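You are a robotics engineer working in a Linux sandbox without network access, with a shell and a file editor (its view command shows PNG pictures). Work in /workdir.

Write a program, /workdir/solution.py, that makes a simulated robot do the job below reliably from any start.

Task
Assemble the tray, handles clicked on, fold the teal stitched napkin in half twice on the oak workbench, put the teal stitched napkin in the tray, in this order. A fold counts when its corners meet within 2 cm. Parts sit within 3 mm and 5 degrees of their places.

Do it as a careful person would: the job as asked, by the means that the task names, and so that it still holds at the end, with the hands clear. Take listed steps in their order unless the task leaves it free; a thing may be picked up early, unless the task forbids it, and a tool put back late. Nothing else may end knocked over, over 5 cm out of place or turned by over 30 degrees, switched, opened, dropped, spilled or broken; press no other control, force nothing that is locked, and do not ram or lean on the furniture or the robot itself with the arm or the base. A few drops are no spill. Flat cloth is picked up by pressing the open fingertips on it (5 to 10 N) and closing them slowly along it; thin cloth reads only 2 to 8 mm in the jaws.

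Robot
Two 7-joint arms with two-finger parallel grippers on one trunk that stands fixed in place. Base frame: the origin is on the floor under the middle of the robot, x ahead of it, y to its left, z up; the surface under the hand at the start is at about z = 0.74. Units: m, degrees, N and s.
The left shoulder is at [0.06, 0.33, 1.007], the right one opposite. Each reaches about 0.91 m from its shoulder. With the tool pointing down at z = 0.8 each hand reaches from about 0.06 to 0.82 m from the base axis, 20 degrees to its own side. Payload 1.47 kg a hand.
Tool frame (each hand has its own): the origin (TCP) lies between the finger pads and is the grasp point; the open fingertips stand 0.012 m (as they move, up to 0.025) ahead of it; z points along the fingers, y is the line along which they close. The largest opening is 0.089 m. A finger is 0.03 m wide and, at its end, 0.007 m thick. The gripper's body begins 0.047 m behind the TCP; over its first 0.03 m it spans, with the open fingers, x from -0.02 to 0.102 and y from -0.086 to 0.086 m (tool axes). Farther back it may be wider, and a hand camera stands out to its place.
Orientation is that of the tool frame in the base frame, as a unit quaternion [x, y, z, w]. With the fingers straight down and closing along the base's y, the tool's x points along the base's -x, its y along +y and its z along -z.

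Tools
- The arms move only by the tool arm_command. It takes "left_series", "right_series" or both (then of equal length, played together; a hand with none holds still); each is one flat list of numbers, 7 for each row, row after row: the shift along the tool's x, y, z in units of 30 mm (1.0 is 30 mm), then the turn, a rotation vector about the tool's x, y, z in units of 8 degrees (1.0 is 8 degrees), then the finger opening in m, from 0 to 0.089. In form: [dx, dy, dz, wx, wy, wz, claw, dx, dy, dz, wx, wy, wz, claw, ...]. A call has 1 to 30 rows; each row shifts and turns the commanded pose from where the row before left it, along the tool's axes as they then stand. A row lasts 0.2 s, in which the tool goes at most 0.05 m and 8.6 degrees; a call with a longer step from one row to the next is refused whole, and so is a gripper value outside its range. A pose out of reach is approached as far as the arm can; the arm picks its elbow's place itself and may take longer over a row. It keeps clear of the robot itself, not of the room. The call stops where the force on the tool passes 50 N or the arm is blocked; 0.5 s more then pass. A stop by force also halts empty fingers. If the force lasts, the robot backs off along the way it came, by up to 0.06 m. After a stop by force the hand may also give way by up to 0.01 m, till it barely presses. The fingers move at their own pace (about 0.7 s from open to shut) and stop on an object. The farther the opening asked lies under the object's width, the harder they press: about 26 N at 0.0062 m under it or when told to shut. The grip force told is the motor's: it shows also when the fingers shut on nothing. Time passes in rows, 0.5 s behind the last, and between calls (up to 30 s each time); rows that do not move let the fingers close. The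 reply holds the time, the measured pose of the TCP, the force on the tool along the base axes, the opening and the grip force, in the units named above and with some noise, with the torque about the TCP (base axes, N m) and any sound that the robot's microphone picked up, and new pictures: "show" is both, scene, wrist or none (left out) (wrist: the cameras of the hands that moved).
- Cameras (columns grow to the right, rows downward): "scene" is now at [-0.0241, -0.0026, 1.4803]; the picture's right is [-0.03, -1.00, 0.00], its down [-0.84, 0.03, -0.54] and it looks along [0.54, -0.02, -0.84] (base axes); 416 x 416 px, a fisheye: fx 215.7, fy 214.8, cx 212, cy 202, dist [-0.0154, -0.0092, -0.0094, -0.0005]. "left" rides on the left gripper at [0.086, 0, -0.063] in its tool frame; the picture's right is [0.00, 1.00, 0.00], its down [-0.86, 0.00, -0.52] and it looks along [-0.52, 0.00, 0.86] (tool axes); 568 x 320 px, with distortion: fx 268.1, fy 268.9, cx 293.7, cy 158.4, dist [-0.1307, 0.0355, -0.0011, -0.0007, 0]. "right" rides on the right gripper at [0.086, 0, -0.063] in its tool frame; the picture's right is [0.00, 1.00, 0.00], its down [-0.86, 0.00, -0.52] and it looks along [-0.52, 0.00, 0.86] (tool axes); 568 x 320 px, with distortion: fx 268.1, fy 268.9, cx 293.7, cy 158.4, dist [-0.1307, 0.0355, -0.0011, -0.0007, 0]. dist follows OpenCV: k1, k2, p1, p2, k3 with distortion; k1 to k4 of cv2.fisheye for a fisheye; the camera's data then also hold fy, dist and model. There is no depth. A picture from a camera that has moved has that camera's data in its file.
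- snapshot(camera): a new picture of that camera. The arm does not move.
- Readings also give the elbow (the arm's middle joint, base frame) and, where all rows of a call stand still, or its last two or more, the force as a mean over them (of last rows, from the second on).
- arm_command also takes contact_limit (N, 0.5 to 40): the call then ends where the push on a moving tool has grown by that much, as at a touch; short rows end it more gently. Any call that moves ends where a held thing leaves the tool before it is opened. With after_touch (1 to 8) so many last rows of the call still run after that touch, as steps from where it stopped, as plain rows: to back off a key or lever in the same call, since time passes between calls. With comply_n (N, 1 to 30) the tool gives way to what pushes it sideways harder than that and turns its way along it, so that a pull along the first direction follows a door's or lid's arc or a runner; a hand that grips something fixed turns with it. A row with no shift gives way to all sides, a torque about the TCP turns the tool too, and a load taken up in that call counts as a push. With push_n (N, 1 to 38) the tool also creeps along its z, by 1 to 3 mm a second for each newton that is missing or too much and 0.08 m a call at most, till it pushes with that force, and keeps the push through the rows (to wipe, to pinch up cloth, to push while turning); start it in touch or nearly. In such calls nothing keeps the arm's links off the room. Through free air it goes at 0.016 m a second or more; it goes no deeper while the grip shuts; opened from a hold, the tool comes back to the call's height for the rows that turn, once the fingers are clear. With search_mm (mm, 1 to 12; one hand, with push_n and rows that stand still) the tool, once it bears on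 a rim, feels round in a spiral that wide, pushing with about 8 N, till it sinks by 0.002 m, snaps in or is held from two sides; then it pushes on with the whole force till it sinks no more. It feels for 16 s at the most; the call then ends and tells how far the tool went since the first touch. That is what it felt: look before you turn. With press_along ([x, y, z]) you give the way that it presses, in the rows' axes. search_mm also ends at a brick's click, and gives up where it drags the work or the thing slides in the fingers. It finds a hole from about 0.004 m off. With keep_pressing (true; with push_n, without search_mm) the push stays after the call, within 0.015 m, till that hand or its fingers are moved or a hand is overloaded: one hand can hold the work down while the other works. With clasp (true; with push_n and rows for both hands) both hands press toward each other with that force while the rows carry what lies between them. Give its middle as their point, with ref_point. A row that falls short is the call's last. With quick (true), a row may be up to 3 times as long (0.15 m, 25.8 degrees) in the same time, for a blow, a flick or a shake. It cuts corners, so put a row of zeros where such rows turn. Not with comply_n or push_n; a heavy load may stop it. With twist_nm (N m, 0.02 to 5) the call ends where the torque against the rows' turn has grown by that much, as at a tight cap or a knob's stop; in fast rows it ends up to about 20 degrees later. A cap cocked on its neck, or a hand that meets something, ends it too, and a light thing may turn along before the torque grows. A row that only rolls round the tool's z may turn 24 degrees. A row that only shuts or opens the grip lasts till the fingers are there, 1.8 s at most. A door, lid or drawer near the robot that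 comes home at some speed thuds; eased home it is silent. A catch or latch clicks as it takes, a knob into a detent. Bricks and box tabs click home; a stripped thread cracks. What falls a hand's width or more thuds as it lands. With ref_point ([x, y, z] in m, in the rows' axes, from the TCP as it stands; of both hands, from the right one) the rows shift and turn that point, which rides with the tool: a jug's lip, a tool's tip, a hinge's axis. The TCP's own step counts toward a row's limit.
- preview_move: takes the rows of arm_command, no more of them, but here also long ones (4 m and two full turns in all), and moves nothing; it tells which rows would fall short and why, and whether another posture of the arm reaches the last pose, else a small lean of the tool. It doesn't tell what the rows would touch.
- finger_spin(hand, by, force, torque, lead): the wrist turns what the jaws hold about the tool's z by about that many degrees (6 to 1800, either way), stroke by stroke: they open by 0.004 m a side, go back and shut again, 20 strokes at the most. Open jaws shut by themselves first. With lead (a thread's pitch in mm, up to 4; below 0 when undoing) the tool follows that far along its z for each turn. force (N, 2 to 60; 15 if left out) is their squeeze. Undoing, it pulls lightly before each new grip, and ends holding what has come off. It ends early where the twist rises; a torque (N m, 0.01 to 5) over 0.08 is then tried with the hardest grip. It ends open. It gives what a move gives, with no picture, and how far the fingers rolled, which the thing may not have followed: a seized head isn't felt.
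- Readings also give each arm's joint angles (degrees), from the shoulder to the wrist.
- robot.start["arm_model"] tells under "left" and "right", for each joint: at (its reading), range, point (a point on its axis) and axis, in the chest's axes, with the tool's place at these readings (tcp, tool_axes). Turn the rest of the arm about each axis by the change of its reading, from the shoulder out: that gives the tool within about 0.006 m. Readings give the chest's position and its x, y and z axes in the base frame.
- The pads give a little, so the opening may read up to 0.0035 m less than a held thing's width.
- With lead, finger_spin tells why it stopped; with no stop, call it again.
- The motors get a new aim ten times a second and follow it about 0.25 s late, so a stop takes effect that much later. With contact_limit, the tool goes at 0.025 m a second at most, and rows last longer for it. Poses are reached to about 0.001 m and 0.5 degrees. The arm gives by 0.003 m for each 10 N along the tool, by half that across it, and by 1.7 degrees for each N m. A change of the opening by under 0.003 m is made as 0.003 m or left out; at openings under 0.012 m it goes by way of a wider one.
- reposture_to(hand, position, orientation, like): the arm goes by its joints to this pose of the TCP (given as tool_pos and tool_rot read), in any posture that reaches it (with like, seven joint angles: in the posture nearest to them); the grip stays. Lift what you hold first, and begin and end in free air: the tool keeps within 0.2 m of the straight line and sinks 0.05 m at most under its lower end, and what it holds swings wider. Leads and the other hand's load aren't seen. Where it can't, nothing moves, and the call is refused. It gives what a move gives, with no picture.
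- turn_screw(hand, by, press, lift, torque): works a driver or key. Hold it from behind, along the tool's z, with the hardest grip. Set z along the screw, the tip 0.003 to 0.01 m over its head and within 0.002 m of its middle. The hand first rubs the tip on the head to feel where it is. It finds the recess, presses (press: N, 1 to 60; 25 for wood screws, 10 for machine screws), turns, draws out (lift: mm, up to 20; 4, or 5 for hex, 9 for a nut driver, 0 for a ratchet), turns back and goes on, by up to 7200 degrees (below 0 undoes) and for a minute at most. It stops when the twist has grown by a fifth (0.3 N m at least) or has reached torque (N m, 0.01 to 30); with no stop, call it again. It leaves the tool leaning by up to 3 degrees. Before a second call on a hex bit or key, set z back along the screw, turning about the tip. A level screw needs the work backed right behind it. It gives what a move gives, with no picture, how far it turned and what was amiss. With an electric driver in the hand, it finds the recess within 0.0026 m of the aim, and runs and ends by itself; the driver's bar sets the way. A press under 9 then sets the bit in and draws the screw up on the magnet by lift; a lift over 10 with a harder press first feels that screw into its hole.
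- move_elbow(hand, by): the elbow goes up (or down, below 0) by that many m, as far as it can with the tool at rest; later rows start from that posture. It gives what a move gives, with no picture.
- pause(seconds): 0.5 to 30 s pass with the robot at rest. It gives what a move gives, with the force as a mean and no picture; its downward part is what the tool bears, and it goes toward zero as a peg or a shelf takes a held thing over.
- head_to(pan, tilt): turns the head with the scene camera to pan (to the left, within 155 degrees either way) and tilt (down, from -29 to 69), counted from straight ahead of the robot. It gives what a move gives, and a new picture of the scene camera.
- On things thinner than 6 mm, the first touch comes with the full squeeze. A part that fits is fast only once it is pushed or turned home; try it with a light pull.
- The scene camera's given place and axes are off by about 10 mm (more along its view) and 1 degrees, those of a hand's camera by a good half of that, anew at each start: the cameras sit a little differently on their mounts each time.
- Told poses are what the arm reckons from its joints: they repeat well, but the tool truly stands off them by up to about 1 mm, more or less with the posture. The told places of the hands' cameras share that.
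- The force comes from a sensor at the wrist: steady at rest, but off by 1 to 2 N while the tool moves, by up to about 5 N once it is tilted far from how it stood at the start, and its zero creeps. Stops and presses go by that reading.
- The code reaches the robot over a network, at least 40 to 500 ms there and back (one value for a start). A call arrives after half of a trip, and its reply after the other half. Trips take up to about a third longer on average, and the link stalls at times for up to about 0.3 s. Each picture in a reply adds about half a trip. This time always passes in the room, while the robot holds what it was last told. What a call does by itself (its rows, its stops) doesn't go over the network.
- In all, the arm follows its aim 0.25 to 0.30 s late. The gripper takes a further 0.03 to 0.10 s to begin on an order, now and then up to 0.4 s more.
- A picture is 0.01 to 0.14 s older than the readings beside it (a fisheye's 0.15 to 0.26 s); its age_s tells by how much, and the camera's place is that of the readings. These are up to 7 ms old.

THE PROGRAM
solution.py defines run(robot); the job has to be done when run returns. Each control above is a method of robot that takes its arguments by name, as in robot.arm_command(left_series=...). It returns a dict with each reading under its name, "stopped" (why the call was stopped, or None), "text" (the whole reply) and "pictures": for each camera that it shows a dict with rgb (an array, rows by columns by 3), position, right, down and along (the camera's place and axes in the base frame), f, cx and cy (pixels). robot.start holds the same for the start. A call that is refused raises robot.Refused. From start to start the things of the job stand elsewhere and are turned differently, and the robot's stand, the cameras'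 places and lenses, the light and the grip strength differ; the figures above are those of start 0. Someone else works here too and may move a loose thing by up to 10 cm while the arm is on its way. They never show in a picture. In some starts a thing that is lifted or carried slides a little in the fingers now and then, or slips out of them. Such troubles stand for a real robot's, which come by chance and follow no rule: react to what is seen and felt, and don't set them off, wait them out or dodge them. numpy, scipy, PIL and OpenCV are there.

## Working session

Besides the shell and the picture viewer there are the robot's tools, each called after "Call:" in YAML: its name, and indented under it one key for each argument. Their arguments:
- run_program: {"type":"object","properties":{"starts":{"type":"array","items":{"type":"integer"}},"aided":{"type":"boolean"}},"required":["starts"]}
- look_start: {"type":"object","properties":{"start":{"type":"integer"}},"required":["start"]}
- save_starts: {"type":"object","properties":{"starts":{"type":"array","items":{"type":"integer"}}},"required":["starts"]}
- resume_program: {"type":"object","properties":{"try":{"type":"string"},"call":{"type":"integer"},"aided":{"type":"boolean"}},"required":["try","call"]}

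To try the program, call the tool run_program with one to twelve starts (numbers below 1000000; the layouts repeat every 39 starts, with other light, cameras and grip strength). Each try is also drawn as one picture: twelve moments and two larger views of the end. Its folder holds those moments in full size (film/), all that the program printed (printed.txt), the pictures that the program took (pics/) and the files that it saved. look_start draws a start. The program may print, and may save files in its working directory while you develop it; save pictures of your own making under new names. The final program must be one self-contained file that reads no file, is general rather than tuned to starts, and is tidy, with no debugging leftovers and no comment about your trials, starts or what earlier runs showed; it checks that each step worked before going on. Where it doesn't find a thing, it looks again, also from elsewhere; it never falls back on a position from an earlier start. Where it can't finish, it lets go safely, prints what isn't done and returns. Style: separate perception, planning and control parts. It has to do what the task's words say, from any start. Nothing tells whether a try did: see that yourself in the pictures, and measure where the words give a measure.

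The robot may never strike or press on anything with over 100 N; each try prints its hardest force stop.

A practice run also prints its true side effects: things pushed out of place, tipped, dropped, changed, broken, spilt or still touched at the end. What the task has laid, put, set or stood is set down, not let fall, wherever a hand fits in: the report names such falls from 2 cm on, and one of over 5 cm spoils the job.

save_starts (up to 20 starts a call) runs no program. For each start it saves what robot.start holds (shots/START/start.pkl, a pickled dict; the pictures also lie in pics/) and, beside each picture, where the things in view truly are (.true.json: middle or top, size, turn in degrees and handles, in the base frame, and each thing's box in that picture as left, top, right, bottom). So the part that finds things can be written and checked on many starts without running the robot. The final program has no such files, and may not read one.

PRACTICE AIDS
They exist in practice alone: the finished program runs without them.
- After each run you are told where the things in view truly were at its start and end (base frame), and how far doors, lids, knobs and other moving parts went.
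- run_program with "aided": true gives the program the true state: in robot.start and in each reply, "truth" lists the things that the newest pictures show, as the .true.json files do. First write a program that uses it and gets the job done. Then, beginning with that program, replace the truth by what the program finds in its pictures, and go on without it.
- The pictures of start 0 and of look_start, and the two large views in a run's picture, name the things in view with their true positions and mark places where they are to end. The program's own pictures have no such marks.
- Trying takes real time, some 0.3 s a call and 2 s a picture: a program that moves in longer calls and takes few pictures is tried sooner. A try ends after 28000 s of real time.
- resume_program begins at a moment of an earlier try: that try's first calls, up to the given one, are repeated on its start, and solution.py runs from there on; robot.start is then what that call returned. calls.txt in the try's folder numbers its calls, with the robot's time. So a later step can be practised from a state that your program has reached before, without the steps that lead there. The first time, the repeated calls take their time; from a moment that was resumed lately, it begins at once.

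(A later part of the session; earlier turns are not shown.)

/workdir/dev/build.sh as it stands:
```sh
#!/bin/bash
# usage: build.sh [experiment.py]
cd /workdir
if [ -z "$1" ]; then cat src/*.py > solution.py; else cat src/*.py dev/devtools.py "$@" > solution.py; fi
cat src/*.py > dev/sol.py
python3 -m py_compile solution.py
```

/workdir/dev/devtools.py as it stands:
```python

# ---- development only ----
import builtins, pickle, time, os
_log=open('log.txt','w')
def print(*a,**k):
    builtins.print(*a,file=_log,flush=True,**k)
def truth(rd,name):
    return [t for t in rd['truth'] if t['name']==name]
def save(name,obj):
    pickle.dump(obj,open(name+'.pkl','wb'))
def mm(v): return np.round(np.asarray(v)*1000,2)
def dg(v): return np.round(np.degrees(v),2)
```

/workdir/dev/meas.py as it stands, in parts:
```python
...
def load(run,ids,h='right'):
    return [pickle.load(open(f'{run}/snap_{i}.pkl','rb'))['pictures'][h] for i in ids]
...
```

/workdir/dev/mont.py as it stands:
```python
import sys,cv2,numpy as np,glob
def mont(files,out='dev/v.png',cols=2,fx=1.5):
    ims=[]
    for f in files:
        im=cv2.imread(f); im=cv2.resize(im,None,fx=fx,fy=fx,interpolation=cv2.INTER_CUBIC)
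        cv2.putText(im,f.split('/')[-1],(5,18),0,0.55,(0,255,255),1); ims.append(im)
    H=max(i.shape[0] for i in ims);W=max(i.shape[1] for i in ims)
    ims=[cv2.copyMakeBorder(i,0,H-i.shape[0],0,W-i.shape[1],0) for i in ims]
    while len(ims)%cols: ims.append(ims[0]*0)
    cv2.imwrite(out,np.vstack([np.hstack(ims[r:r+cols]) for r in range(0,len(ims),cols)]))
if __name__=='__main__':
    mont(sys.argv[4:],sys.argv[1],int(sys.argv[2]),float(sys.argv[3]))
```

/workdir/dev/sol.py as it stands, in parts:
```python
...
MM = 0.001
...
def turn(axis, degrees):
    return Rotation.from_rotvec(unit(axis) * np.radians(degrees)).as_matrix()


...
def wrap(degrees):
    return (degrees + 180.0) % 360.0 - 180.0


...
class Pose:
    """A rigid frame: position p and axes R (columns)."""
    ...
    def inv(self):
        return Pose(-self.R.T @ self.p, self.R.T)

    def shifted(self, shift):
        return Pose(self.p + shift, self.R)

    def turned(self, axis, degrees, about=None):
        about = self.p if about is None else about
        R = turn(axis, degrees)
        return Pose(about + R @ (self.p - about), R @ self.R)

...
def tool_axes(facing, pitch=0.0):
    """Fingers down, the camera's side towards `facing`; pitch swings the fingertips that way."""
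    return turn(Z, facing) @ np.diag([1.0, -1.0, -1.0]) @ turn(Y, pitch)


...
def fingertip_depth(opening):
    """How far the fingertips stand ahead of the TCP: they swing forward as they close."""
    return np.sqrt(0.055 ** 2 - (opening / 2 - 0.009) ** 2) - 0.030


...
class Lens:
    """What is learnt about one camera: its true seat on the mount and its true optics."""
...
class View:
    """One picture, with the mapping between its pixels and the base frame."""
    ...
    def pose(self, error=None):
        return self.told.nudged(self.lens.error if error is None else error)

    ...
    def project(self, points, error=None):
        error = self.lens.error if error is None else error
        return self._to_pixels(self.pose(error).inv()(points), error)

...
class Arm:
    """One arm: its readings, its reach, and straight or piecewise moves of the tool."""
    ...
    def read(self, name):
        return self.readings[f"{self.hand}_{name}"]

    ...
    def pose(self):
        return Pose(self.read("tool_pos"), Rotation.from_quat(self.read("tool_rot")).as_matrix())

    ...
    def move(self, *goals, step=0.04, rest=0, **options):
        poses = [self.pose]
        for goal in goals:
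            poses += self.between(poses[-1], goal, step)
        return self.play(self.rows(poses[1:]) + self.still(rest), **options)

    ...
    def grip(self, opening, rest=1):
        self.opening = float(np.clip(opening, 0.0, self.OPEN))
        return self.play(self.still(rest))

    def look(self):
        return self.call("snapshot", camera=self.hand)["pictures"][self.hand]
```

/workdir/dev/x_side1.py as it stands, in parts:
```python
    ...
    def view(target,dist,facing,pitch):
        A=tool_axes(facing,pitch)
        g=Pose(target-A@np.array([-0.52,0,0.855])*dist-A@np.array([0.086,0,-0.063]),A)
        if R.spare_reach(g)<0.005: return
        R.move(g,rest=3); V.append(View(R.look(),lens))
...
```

View /workdir/dev/v.png

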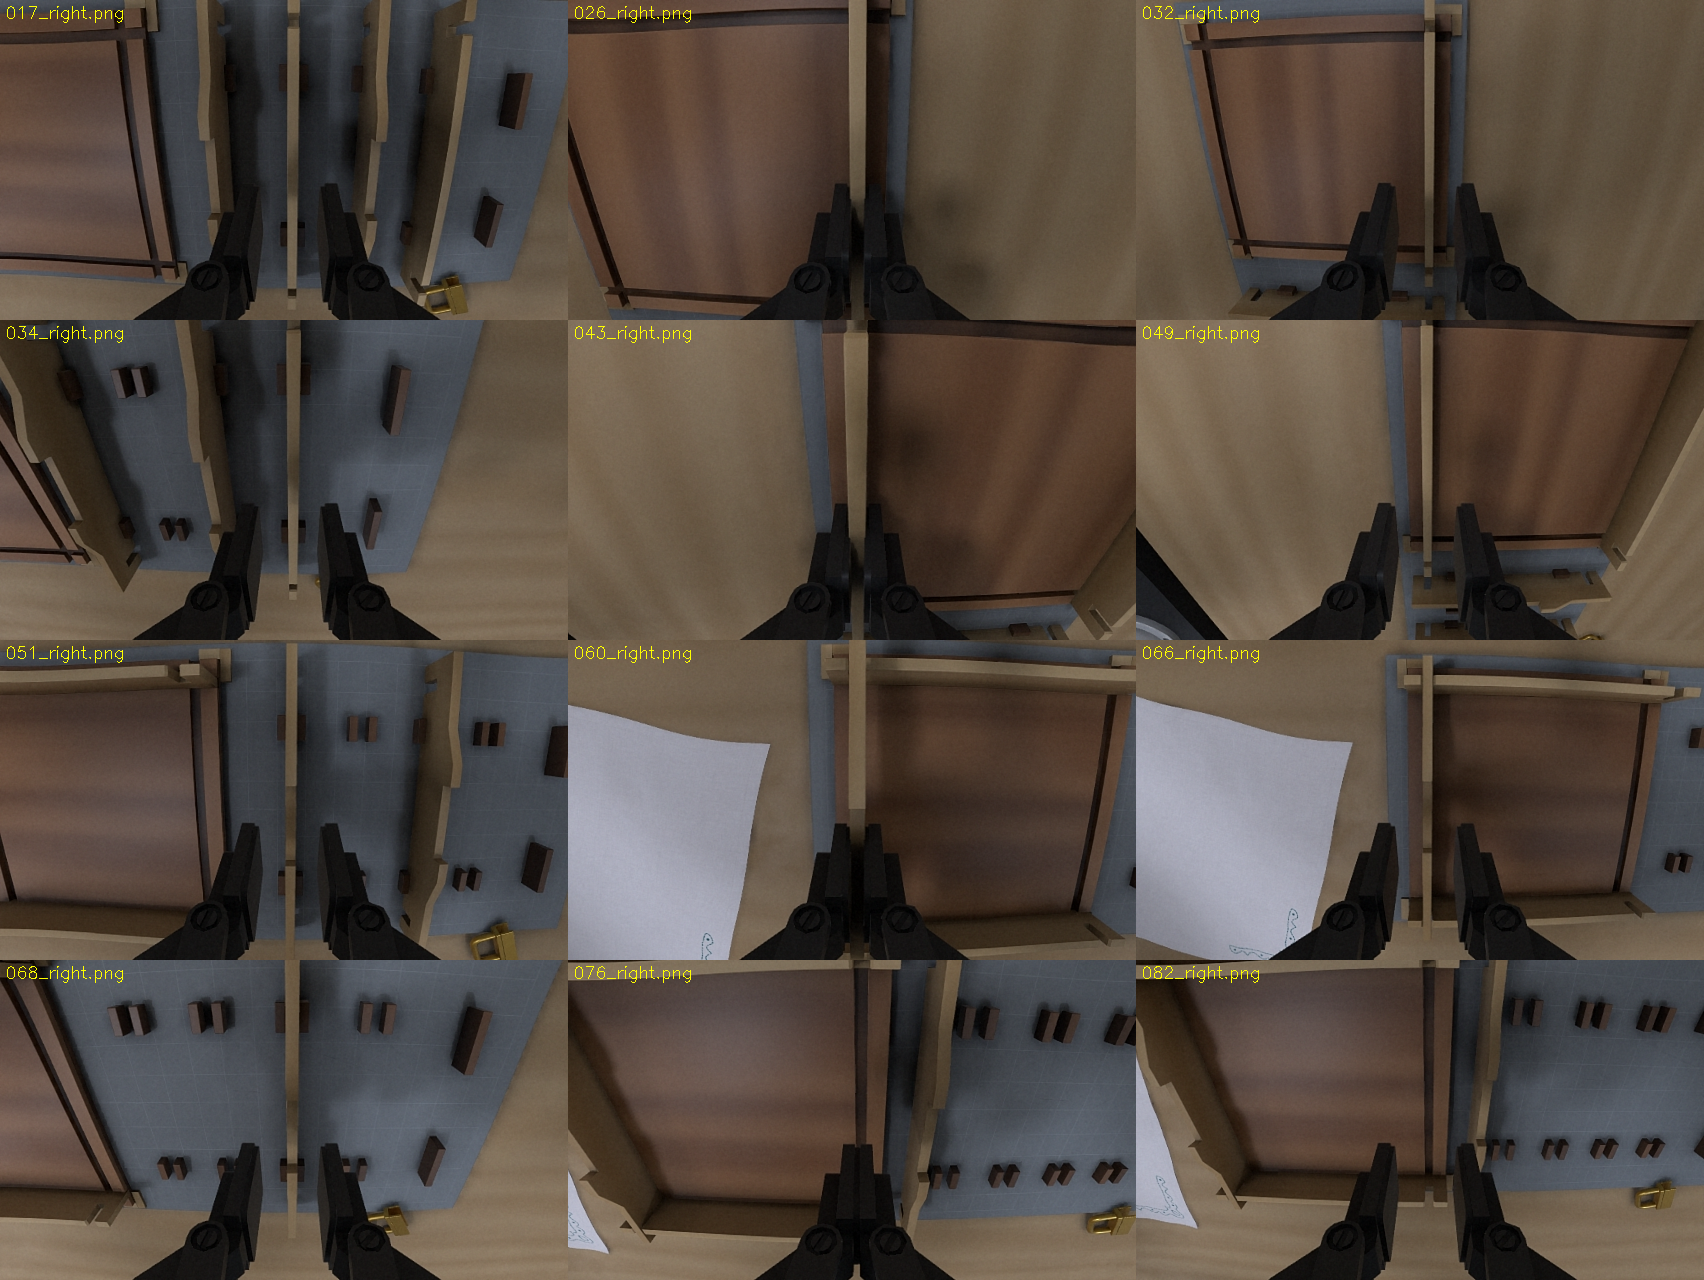

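```bash
cd /workdir; cat > dev/dv.py <<'E'
import sys,pickle,time,json,glob,os; sys.path.insert(0,'/workdir/dev')
from sol import *
np.set_printoptions(linewidth=200,suppress=True,precision=2)
def rect(view,pose,U,V,u0,u1,v0,v1,off=(0,0,0),k=8,gain=1.5,step=5):
    u=np.arange(u0,u1,1/k);v=np.arange(v1,v0,-1/k)
    P=(np.array(off)+u[None,:,None]*np.array(U)+v[:,None,None]*np.array(V))*MM
    m=view.project(pose(P)).astype(np.float32)
    im=np.clip(cv2.remap(view.rgb[:,:,::-1].copy(),m[...,0],m[...,1],cv2.INTER_CUBIC)*gain,0,255).astype(np.uint8)
    for a in range(-300,300,step):
        x=int(round((a-u0)*k));y=int(round((v1-a)*k))
        if 0<=x<im.shape[1]: im[::8,x]=(0,255,0); cv2.putText(im,str(a),(x+1,10),0,0.35,(0,255,255),1)
        if 0<=y<im.shape[0]: im[y,::8]=(0,255,0); cv2.putText(im,str(a),(1,y-1),0,0.35,(0,255,255),1)
    return im
def tile(ims,cols,out='dev/v.png'):
    H=max(i.shape[0] for i in ims);W=max(i.shape[1] for i in ims)
    ims=[cv2.copyMakeBorder(i,0,H-i.shape[0],0,W-i.shape[1],0) for i in ims]
    while len(ims)%cols: ims.append(ims[0]*0)
    cv2.imwrite(out,np.vstack([np.hstack(ims[r:r+cols]) for r in range(0,len(ims),cols)]))
def ld(f): return pickle.load(open(f,'rb'))
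E
cat > dev/x_h1.py <<'E'
def run(robot):
    rd=dict(robot.start); rd.setdefault('arm_model',pickle.load(open('/workdir/shots/0/start.pkl','rb'))['arm_model'])
    R=Arm(robot,'right',rd); L=Arm(robot,'left',rd)
    def hs(): return [(t['centre'],t['yaw'],t['tilt'],t['foot_top_z']) for t in rd['truth'] if 'handle' in t['name']]
    def snap(n,A=R): 
        p=A.look(); save(n,p); print(n,hs(),R.read('tool_pos'),R.width)
    def go(g,**k):
        s=R.move(g,**k); print('  go',s and s[:70],mm(R.pose.p-g.p),R.read('force'),R.read('joint angles'))
    def aim(A,target,dist,facing,pitch):
        M=tool_axes(facing,pitch); A.move(Pose(target-M@np.array([-0.52,0,0.855])*dist-M@np.array([0.086,0,-0.063]),M),rest=3)
    H=Pose([0.738,-0.335,0.7438],turn(Z,-130)@turn(X,97))   # z toward the bail
    print(H.R[:,2])
    R.opening=0.065
    go(Pose([0.6,-0.3,0.9],tool_axes(0)))
    # plain vertical pick, stage it
    tip=fingertip_depth(0.044)
    g=Pose(H([0,0,-0.010])*[1,1,0]+[0,0,0.741+tip],tool_axes(140))
    go(g.shifted(Z*0.05),rest=2); snap('a'); go(g,rest=1); R.grip(0,2); snap('b')
    go(g.shifted(Z*0.07)); 
    s=Pose([0.45,-0.55,g.p[2]],tool_axes(90))
    go(s.shifted(Z*0.07)); go(s,rest=1); R.grip(0.065); go(s.shifted(Z*0.04),rest=2); snap('c')
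    # the bail now points to +y; pick with the tool leaning back over the bail, camera up
    pitch=60; A=tool_axes(-90,pitch); c=np.array([0.45,-0.55,0.7412])
    corner=A@np.array([-0.015,0,tip])
    g=Pose(c+[0,0.002,0]-corner,A)
    go(Pose([0.45,-0.55,0.85],tool_axes(0))); go(g.shifted(Z*0.06),rest=2); snap('d'); go(g.shifted(Z*0.01)); go(g,rest=1); R.grip(0,2); snap('e')
    go(g.shifted(Z*0.06)); 
    up=g.shifted(Z*0.06).turned(X,97,c+[0,0,0.06]); go(up,rest=2); snap('f')
E
dev/build.sh dev/x_h1.py; python3 - <<'E'
import sys; sys.path.insert(0,'/workdir/dev')
from dv import *
lens=Lens(); lens.error=ld('runs/008_start0/lens.pkl')
ims=[]
for n in (5,):
    v=View(ld(f'runs/004_start0/snap_{n}.pkl')['pictures']['right'],lens)
    H=Pose([0.738,-0.337,0.7438],turn(Z,-130)@turn(X,97))
    for t in (0,5): ims.append(rect(v,H,X,Z,-30,30,-25,25,(0,t,0),k=10))
tile(ims,2)
E
```

```text
(no output)
```

View /workdir/dev/v.png

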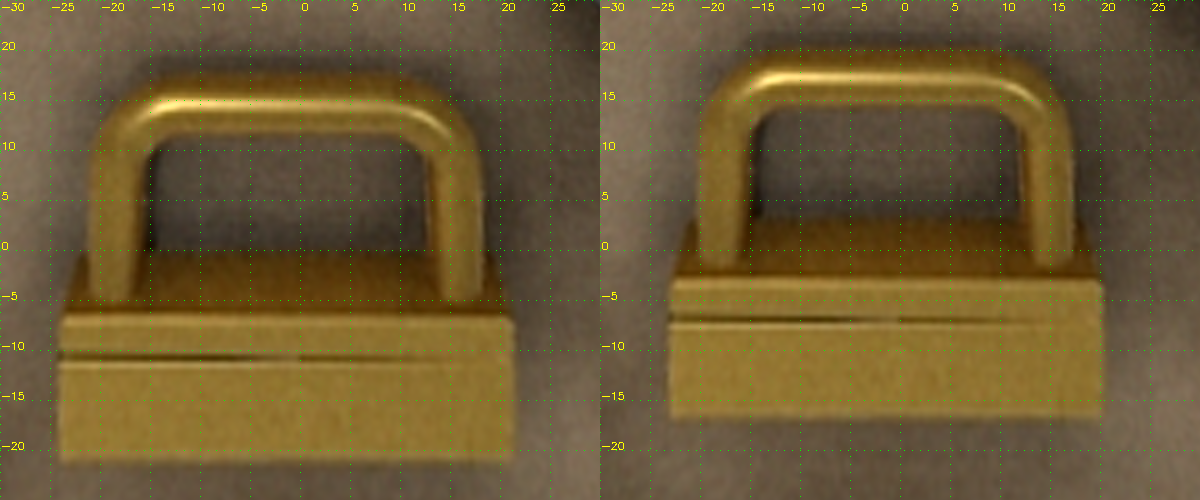

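Call:
resume_program:
  try: "runs/009_start0"
  call: 67
  aided: true

```text
start 0: the program ran to its end; ended at 131 s after 22 calls; force stops 0; side effects: nt left grip is still touched; picture: runs/010_start0/film.png
truly, at the start (base frame, m): notched tray side middle [0.588, -0.17, 0.767], turned 0.0 degrees; plain tray side middle [0.588, -0.216, 0.763], turned 0.0 degrees; notched tray side middle [0.588, -0.262, 0.767], turned 0.0 degrees; plain tray side middle [0.588, -0.308, 0.763], turned 0.0 degrees; brass handle middle [0.738, -0.337, 0.744], turned -130.0 degrees; brass handle middle [0.463, -0.348, 0.748], turned -152.0 degrees; teal stitched napkin middle [0.542, 0.271, 0.741], its own corners [[0.634, 0.118, 0.741], [0.694, 0.354, 0.742], [0.456, 0.418, 0.741], [0.395, 0.182, 0.743]], 100% lying open; oak workbench top [0.598, -0.34, 0.74], turned -90.0 degrees; tray top [0.588, -0.025, 0.754], turned -90.0 degrees; tray parts board middle [0.588, -0.16, 0.751], turned -90.0 degrees; napkin tray middle [0.588, -0.025, 0.75], turned -90.0 degrees
truly, at the end (base frame, m): notched tray side middle [0.588, 0.059, 0.771], turned 0.0 degrees; plain tray side middle [0.671, -0.025, 0.767], turned 90.0 degrees; notched tray side middle [0.589, -0.143, 0.767], turned 0.0 degrees; plain tray side middle [0.505, -0.025, 0.767], turned 90.0 degrees; brass handle middle [0.45, -0.555, 0.81], turned 180.0 degrees; brass handle middle [0.463, -0.347, 0.748], turned -151.0 degrees; teal stitched napkin middle [0.542, 0.271, 0.741], its own corners [[0.634, 0.118, 0.741], [0.694, 0.354, 0.742], [0.456, 0.418, 0.741], [0.395, 0.182, 0.743]], 100% lying open; oak workbench top [0.598, -0.34, 0.74], turned -90.0 degrees; tray top [0.588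, -0.025, 0.754], turned -90.0 degrees; tray parts board middle [0.588, -0.159, 0.751], turned -90.0 degrees
```

```bash
cd /workdir; d=$(ls -d runs/*/ | tail -1); echo $d; cat ${d}log.txt | cut -c1-230; ls ${d}pics | tr '\n' ' ' | cut -c1-300;  python3 dev/mont.py dev/v.png 3 1 $(ls ${d}pics/*right.png | tail -6)
```

```text
runs/010_start0/
[-0.76033446  0.63799637 -0.12186934]
  go None [-0.4  0.8 -1. ] [-0.2, 0.1, 0.0] [-7.6, 17.6, 11.9, 106.3, -4.0, 56.7, 5.8]
  go None [ 0.4  -0.72  0.86] [0.1, 0.2, 0.1] [-16.3, 57.4, 28.4, 60.3, -25.7, 68.1, -129.8]
a [([0.738, -0.337, 0.744], -130.0, 97, [0.738, 0.751]), ([0.463, -0.347, 0.748], -151.0, 101, [0.736, 0.76])] [0.746, -0.3421, 0.8153] 0.0647
  go None [ 0.1   0.28 -0.34] [-0.2, 0.0, 0.2] [-16.1, 61.0, 27.1, 62.2, -26.9, 62.4, -128.9]
b [([0.738, -0.335, 0.744], -130.0, 97, [0.738, 0.751]), ([0.463, -0.347, 0.748], -151.0, 101, [0.736, 0.76])] [0.7462, -0.341, 0.7641] 0.0441
  go None [-0.9   1.78  0.36] [-0.1, 0.5, -0.3] [-16.1, 55.5, 28.4, 60.2, -25.0, 69.7, -129.9]
  go None [ 0.8  -2.2  -1.44] [0.0, 0.3, -0.3] [-55.2, 8.7, 25.7, 131.6, -5.6, 40.6, -115.8]
  go None [ 0.3   0.4  -0.04] [-0.1, 0.2, 0.0] [-52.3, 18.5, 22.0, 133.3, -13.3, 30.0, -109.9]
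  go None [ 0.2  -0.7   0.66] [0.0, -0.1, 0.0] [-53.8, 12.5, 24.2, 132.6, -8.7, 36.5, -113.3]
c [([0.449, -0.541, 0.744], 180.0, 97, [0.738, 0.751]), ([0.463, -0.347, 0.748], -151.0, 101, [0.736, 0.76])] [0.4502, -0.5507, 0.8051] 0.0653
  go None [-0.3 -0.1  0. ] [0.0, 0.1, -0.1] [-44.6, 5.7, 15.2, 131.3, -2.2, 43.1, -27.7]
  go None [ 0.1   0.5  -0.21] [0.0, -0.1, 0.2] [-21.6, 15.8, 18.3, 137.8, -81.3, 65.8, 149.8]
d [([0.449, -0.541, 0.744], 180.0, 97, [0.738, 0.751]), ([0.463, -0.347, 0.748], -151.0, 101, [0.736, 0.76])] [0.4501, -0.5347, 0.8257] 0.0653
  go None [ 0.3  -0.7  -0.11] [0.2, 0.1, -0.1] [-20.0, 25.3, 16.4, 135.1, -86.0, 67.0, 157.0]
  go None [-0.3   0.2  -0.11] [-0.1, -0.3, 0.2] [-19.9, 26.8, 16.1, 134.6, -86.5, 66.6, 157.8]
e [([0.448, -0.541, 0.744], 179.0, 96, [0.738, 0.751]), ([0.463, -0.347, 0.748], -151.0, 101, [0.736, 0.76])] [0.4498, -0.5351, 0.7659] 0.0441
  go None [-0.3   0.1   0.19] [0.1, -0.3, 0.1] [-20.6, 15.7, 17.3, 137.9, -81.2, 65.7, 150.0]
  go None [ 0.3   0.03 -0.38] [0.0, 0.3, 0.1] [-63.3, 31.9, 21.7, 105.2, 16.2, 71.5, 39.2]
f [([0.45, -0.555, 0.81], 180.0, 1, [0.792, 0.828]), ([0.463, -0.347, 0.748], -151.0, 101, [0.736, 0.76])] [0.4503, -0.5763, 0.8125] 0.0441
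083_right.json 083_right.png 087_right.json 087_right.png 090_right.json 090_right.png 097_right.json 097_right.png 101_right.json 101_right.png 106_right.json 106_right.png 110_right.json 110_right.png 
```

View /workdir/dev/v.png

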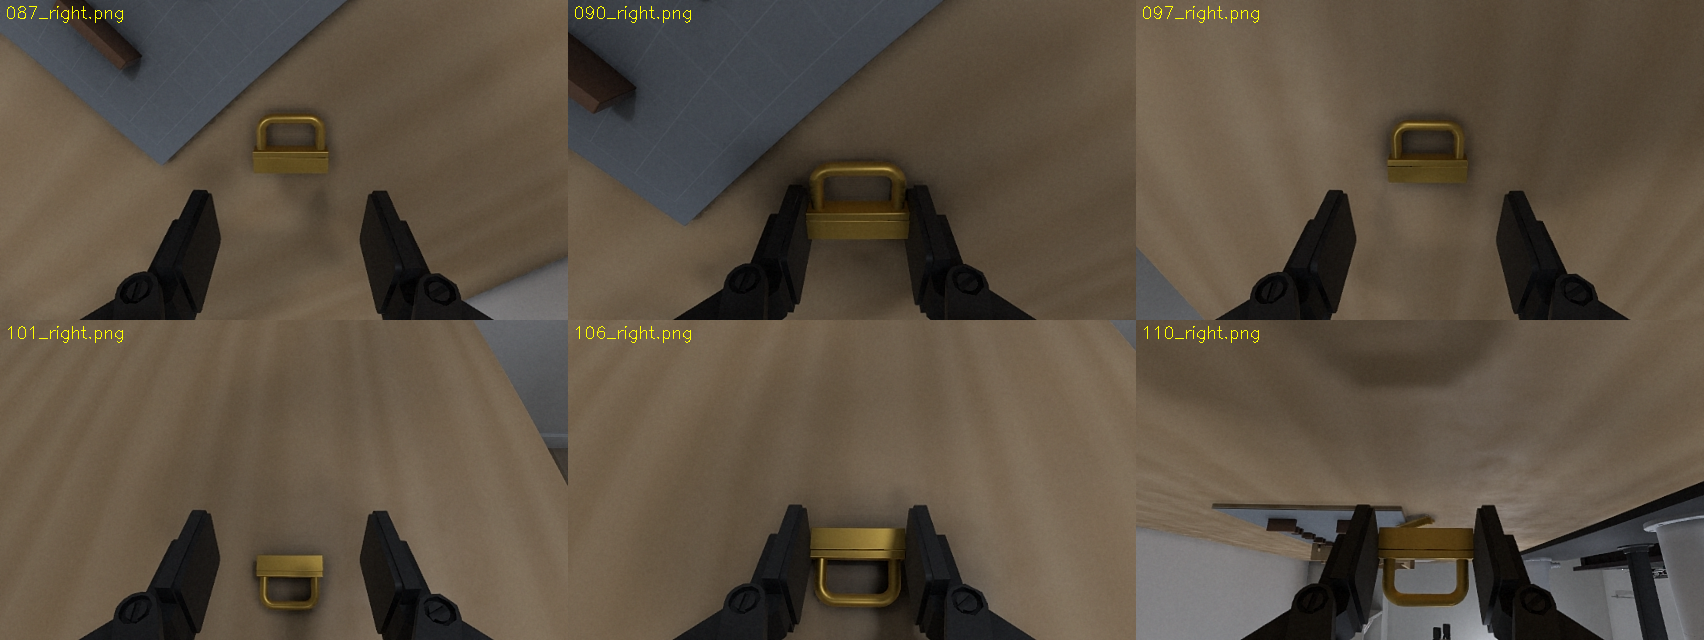

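```bash
cd /workdir; sed -n '76,80p' runs/010_start0/calls.txt; cat > dev/x_h2.py <<'E'
def run(robot):
    rd=dict(robot.start); rd.setdefault('arm_model',pickle.load(open('/workdir/shots/0/start.pkl','rb'))['arm_model'])
    R=Arm(robot,'right',rd); L=Arm(robot,'left',rd)
    def hs(): return [(t['centre'],t['yaw'],t['tilt'],t['foot_top_z']) for t in rd['truth'] if 'handle' in t['name']][:1]
    def snap(n,A=R): 
        p=A.look(); save(n,p); print(n,hs(),R.read('tool_pos'),R.width)
    def go(g,**k):
        s=R.move(g,**k); print('  go',s and s[:70],mm(R.pose.p-g.p),R.read('force'),R.read('joint angles'),[l for l in R.heard.split('\n') if not l.startswith(('right','clock','stopped'))])
    def aim(A,target,dist,facing,pitch):
        M=tool_axes(facing,pitch); A.move(Pose(target-M@np.array([-0.52,0,0.855])*dist-M@np.array([0.086,0,-0.063]),M),rest=3)
    R.opening=0.065; tip=fingertip_depth(0.044)
    H=Pose([0.449,-0.541,0.7440],turn(X,-97))
    pitch=70; A=tool_axes(-90,pitch); c=H([0,0,-0.018+0.009]); c[2]=0.7412
    g=Pose(c-A@np.array([-0.015,0,tip]),A)
    go(Pose([0.45,-0.55,0.85],tool_axes(0))); go(g.shifted(Z*0.06)); go(g.shifted(Z*0.01)); go(g,rest=1); R.grip(0,2); snap('e')
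    rel=H.inv()@R.pose
    go(g.shifted(Z*0.04))
    U=Pose([0.45,-0.55,0.758])
    go((U@rel).shifted(Z*0.03)); go((U@rel).shifted(Z*0.004),rest=1); snap('f'); go((U@rel).shifted(-Z*0.003),step=0.002,contact_limit=3); snap('g')
    R.grip(0.065); go((U@rel).shifted(Z*0.06),rest=1); snap('h')
    t=[t for t in rd['truth'] if 'handle' in t['name']][0]; U=Pose(t['centre'],turn(Z,wrap(2*t['yaw'])/2)); U.p+=[0,0.001,0]
    R.opening=0.035
    rel=Pose([0,0,-0.018+0.006+fingertip_depth(0.01)],tool_axes(0))
    go((U@rel).shifted(Z*0.05),rest=1); snap('i'); go(U@rel,rest=1); R.grip(0,2); snap('j')
    go((U@rel).shifted(Z*0.08))
    D=Pose([0.5883,0.0600,0.784+0.018-0.010])@rel
    go(D.shifted(Z*0.045)); go(D.shifted(Z*0.022),rest=3); snap('k')
    L.move(Pose([0.588,0.17,0.85],tool_axes(-90,20)),rest=2) if 0 else None
    go(D.shifted(-Z*0.004),step=0.002,contact_limit=5); snap('l')
    go(D.shifted(-Z*0.008),step=0.002,contact_limit=15); snap('m')
    go(D.shifted(-Z*0.008),step=0.002,contact_limit=15); snap('n')
    R.grip(0.035); go(D.shifted(Z*0.05),rest=1); snap('o')
    aim(R,D.p+[0,0,-0.02],0.14,90,45); snap('p')
E
dev/build.sh dev/x_h2.py
```

```text
76 110.9 s arm_command
77 112.0 s arm_command
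78 113.4 s arm_command
79 113.5 s snapshot
80 117.0 s arm_command
```

Call:
resume_program:
  try: "runs/010_start0"
  call: 79
  aided: true

```text
start 0: the program ran to its end; ended at 165 s after 35 calls; force stops 0; side effects: none; picture: runs/011_start0/film.png
truly, at the start (base frame, m): notched tray side middle [0.588, -0.17, 0.767], turned 0.0 degrees; plain tray side middle [0.588, -0.216, 0.763], turned 0.0 degrees; notched tray side middle [0.588, -0.262, 0.767], turned 0.0 degrees; plain tray side middle [0.588, -0.308, 0.763], turned 0.0 degrees; brass handle middle [0.738, -0.337, 0.744], turned -130.0 degrees; brass handle middle [0.463, -0.348, 0.748], turned -152.0 degrees; teal stitched napkin middle [0.542, 0.271, 0.741], its own corners [[0.634, 0.118, 0.741], [0.694, 0.354, 0.742], [0.456, 0.418, 0.741], [0.395, 0.182, 0.743]], 100% lying open; oak workbench top [0.598, -0.34, 0.74], turned -90.0 degrees; tray top [0.588, -0.025, 0.754], turned -90.0 degrees; tray parts board middle [0.588, -0.16, 0.751], turned -90.0 degrees; napkin tray middle [0.588, -0.025, 0.75], turned -90.0 degrees
truly, at the end (base frame, m): notched tray side middle [0.588, 0.059, 0.771], turned 0.0 degrees; plain tray side middle [0.671, -0.025, 0.767], turned 90.0 degrees; notched tray side middle [0.589, -0.143, 0.767], turned 0.0 degrees; plain tray side middle [0.505, -0.024, 0.767], turned 90.0 degrees; brass handle middle [0.561, -0.465, 0.744], turned -162.0 degrees; brass handle middle [0.463, -0.347, 0.748], turned -151.0 degrees; teal stitched napkin middle [0.542, 0.271, 0.741], its own corners [[0.634, 0.118, 0.741], [0.694, 0.354, 0.742], [0.456, 0.418, 0.741], [0.395, 0.182, 0.743]], 100% lying open; oak workbench top [0.598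, -0.34, 0.74], turned -90.0 degrees; tray top [0.588, -0.024, 0.754], turned -90.0 degrees; napkin tray middle [0.588, -0.024, 0.75], turned -90.0 degrees; tray parts board middle [0.588, -0.159, 0.751], turned -90.0 degrees
```

```bash
cd /workdir; d=$(ls -d runs/*/ | tail -1); echo $d; cat ${d}log.txt | cut -c1-250;  python3 dev/mont.py dev/v.png 3 1 $(ls ${d}pics/*right.png | tail -10 | sed -n '1p;3p;4p;5p;9p;10p')
```

```text
runs/011_start0/
  go None [-0.2  0.   0.5] [0.0, 0.0, 0.1] [-43.4, 5.6, 14.1, 131.3, -2.1, 43.2, -27.7] ['left_tool_pos: [0.4003, 0.4998, 1.0003]', 'left_tool_rot: [0.976, 0.216, -0.002, 0.001]', 'left_force: [-0.1, 0.6, 0.1]', 'left_ft_torque: [-0.08, -0.01, 0.0]',
  go None [0.6  0.14 1.39] [0.1, -0.2, 0.4] [-15.9, 22.7, 17.5, 135.7, -84.6, 78.1, 157.0] ['left_tool_pos: [0.4002, 0.4998, 1.0003]', 'left_tool_rot: [0.976, 0.216, -0.001, 0.001]', 'left_force: [-0.1, 0.3, 0.0]', 'left_ft_torque: [-0.05, -0.01, 0.0
  go None [-0.8   0.54 -1.11] [0.0, 0.0, 0.3] [-14.6, 31.8, 15.6, 132.8, -87.5, 78.2, 163.1] ['left_tool_pos: [0.4003, 0.4999, 1.0003]', 'left_tool_rot: [0.976, 0.216, -0.001, 0.001]', 'left_force: [0.0, 0.4, 0.5]', 'left_ft_torque: [-0.06, 0.0, 0.0]
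  go None [ 0.3  -0.46  0.29] [0.2, -0.2, 0.1] [-14.4, 33.5, 15.2, 132.0, -88.2, 78.1, 163.9] ['left_tool_pos: [0.4003, 0.4998, 1.0003]', 'left_tool_rot: [0.976, 0.216, -0.002, 0.001]', 'left_force: [-0.1, 0.3, 0.4]', 'left_ft_torque: [-0.05, -0.01, 
e [([0.463, -0.347, 0.748], -151.0, 101, [0.736, 0.76])] [0.4493, -0.5335, 0.7636] 0.0
  go None [-0.2   0.54 -0.21] [-0.2, -0.3, 0.3] [-14.6, 26.3, 16.0, 134.8, -85.9, 77.9, 159.6] ['left_tool_pos: [0.4003, 0.4998, 1.0003]', 'left_tool_rot: [0.976, 0.216, -0.002, 0.001]', 'left_force: [-0.2, 0.2, 0.5]', 'left_ft_torque: [-0.02, -0.03,
  go None [ 0.2  -0.03  0.14] [-0.2, 0.1, 0.4] [-67.3, 28.4, 29.0, 114.5, 8.8, 57.9, 45.2] ['left_tool_pos: [0.4004, 0.4996, 1.0003]', 'left_tool_rot: [0.976, 0.216, -0.002, 0.001]', 'left_force: [0.0, 0.2, 0.6]', 'left_ft_torque: [-0.02, 0.01, 0.0]'
  go None [ 0.6  -0.43  1.44] [-0.2, 0.5, 3.5] [-66.3, 31.8, 27.8, 114.1, 8.0, 55.5, 44.3] ['left_tool_pos: [0.4002, 0.4999, 1.0003]', 'left_tool_rot: [0.976, 0.216, -0.001, 0.001]', 'left_force: [-0.5, 0.2, 0.4]', 'left_ft_torque: [-0.04, -0.06, 0.0
f [([0.565, -0.474, 0.744], -162.0, 97, [0.738, 0.751])] [0.4509, -0.5708, 0.7685] 0.0
  go stopped in row 2 (right hand): the force on the tool changed by as muc [ 0.6  -0.43  8.44] [-0.2, 0.5, 1.0] [-66.2, 31.8, 27.7, 114.0, 8.0, 55.6, 44.4] ['left_tool_pos: [0.4003, 0.4998, 1.0003]', 'left_tool_rot: [0.976, 0.216, -0.002, 0.001]', '
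g [([0.565, -0.474, 0.744], -162.0, 97, [0.738, 0.751])] [0.4509, -0.5708, 0.7685] 0.0
  go None [0.3  0.47 0.94] [-0.3, 0.3, 0.1] [-67.0, 24.7, 28.7, 113.5, 10.4, 62.3, 44.8] ['left_tool_pos: [0.4003, 0.4998, 1.0003]', 'left_tool_rot: [0.976, 0.216, -0.002, 0.001]', 'left_force: [-0.6, 0.2, 0.1]', 'left_ft_torque: [-0.03, -0.08, 0.0]'
h [([0.565, -0.474, 0.744], -162.0, 97, [0.738, 0.751])] [0.4506, -0.5699, 0.824] 0.0647
  go None [ 0.9  -0.8  -0.65] [0.1, 0.0, 0.2] [-53.7, 29.9, 40.8, 113.8, -26.9, 46.0, -15.3] ['left_tool_pos: [0.4003, 0.4998, 1.0003]', 'left_tool_rot: [0.976, 0.216, -0.001, 0.001]', 'left_force: [-0.1, 0.1, 0.4]', 'left_ft_torque: [-0.02, -0.01, 0
i [([0.565, -0.474, 0.744], -162.0, 97, [0.738, 0.751])] [0.5659, -0.4738, 0.8062] 0.0348
  go None [ 1.7   1.8  10.15] [-6.8, 2.8, 20.9] [-51.2, 34.4, 37.3, 114.2, -30.4, 41.1, -13.6] ['left_tool_pos: [0.3998, 0.5002, 1.0003]', 'left_tool_rot: [0.976, 0.216, -0.001, 0.001]', 'left_force: [-0.3, 0.4, 0.4]', 'left_ft_torque: [-0.06, -0.04,
j [([0.567, -0.472, 0.745], -162.0, 99, [0.737, 0.753])] [0.5676, -0.4728, 0.7692] 0.0304
  go stopped in row 2 (right hand): the held thing left the tool; the comma [ -3.5    0.9  -13.95] [-0.3, 0.1, -0.3] [-55.2, 27.2, 42.6, 114.7, -25.4, 47.5, -15.8] ['left_tool_pos: [0.4004, 0.4998, 1.0003]', 'left_tool_rot: [0.976, 0.216, -0.002, 0.0
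  go None [ 1.1  -0.8   0.35] [-0.2, 0.0, 0.3] [12.3, 50.4, 38.6, 71.5, -31.2, 68.5, 51.7] ['left_tool_pos: [0.4003, 0.4997, 1.0003]', 'left_tool_rot: [0.976, 0.216, -0.002, 0.001]', 'left_force: [0.0, 0.4, 0.4]', 'left_ft_torque: [-0.05, 0.02, 0.01]
  go None [-0.3   1.2   0.35] [-0.2, 0.1, 0.1] [12.5, 51.7, 37.7, 73.1, -31.9, 65.5, 52.5] ['left_tool_pos: [0.4003, 0.4998, 1.0003]', 'left_tool_rot: [0.976, 0.216, -0.002, 0.001]', 'left_force: [-0.2, 0.4, 0.2]', 'left_mean force: [-0.17, 0.32, 0.2
k [([0.463, -0.347, 0.748], -151.0, 101, [0.736, 0.76])] [0.588, 0.0612, 0.8272] 0.0
  go stopped in row 13 (right hand): the force on the tool changed by as mu [0.1  0.4  7.65] [0.0, -0.3, 0.9] [12.8, 52.9, 36.7, 73.9, -32.3, 63.3, 52.7] ['left_tool_pos: [0.4003, 0.4998, 1.0003]', 'left_tool_rot: [0.976, 0.216, -0.002, 0.001]', 'lef
l [([0.463, -0.347, 0.748], -151.0, 101, [0.736, 0.76])] [0.5884, 0.0604, 0.8085] 0.0
  go stopped in row 6 (right hand): the force on the tool changed by as muc [ 0.    0.6  11.55] [-0.2, -0.7, 1.6] [12.8, 52.9, 36.5, 74.0, -31.9, 63.2, 52.7] ['left_tool_pos: [0.4002, 0.4998, 1.0003]', 'left_tool_rot: [0.976, 0.216, -0.002, 0.001]', 
m [([0.463, -0.347, 0.748], -151.0, 101, [0.736, 0.76])] [0.5883, 0.0606, 0.8084] 0.0
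  go stopped in row 6 (right hand): the force on the tool changed by as muc [ 0.    1.   11.55] [0.0, -0.7, 1.6] [13.1, 52.8, 36.2, 73.8, -31.8, 63.2, 52.6] ['left_tool_pos: [0.4003, 0.4998, 1.0003]', 'left_tool_rot: [0.976, 0.216, -0.002, 0.001]', '
n [([0.463, -0.347, 0.748], -151.0, 101, [0.736, 0.76])] [0.5883, 0.061, 0.8084] 0.0
  go None [1.1  0.2  0.45] [-0.2, -0.1, 0.0] [13.3, 49.6, 37.0, 71.2, -29.5, 68.6, 51.1] ['left_tool_pos: [0.4003, 0.4998, 1.0003]', 'left_tool_rot: [0.976, 0.216, -0.002, 0.001]', 'left_force: [-0.2, -0.1, 0.4]', 'left_ft_torque: [0.02, -0.02, 0.0]'
o [([0.463, -0.347, 0.748], -151.0, 101, [0.736, 0.76])] [0.5894, 0.0602, 0.8553] 0.0348
p [([0.463, -0.347, 0.748], -151.0, 101, [0.736, 0.76])] [0.5877, 0.0108, 0.816] 0.0348
```

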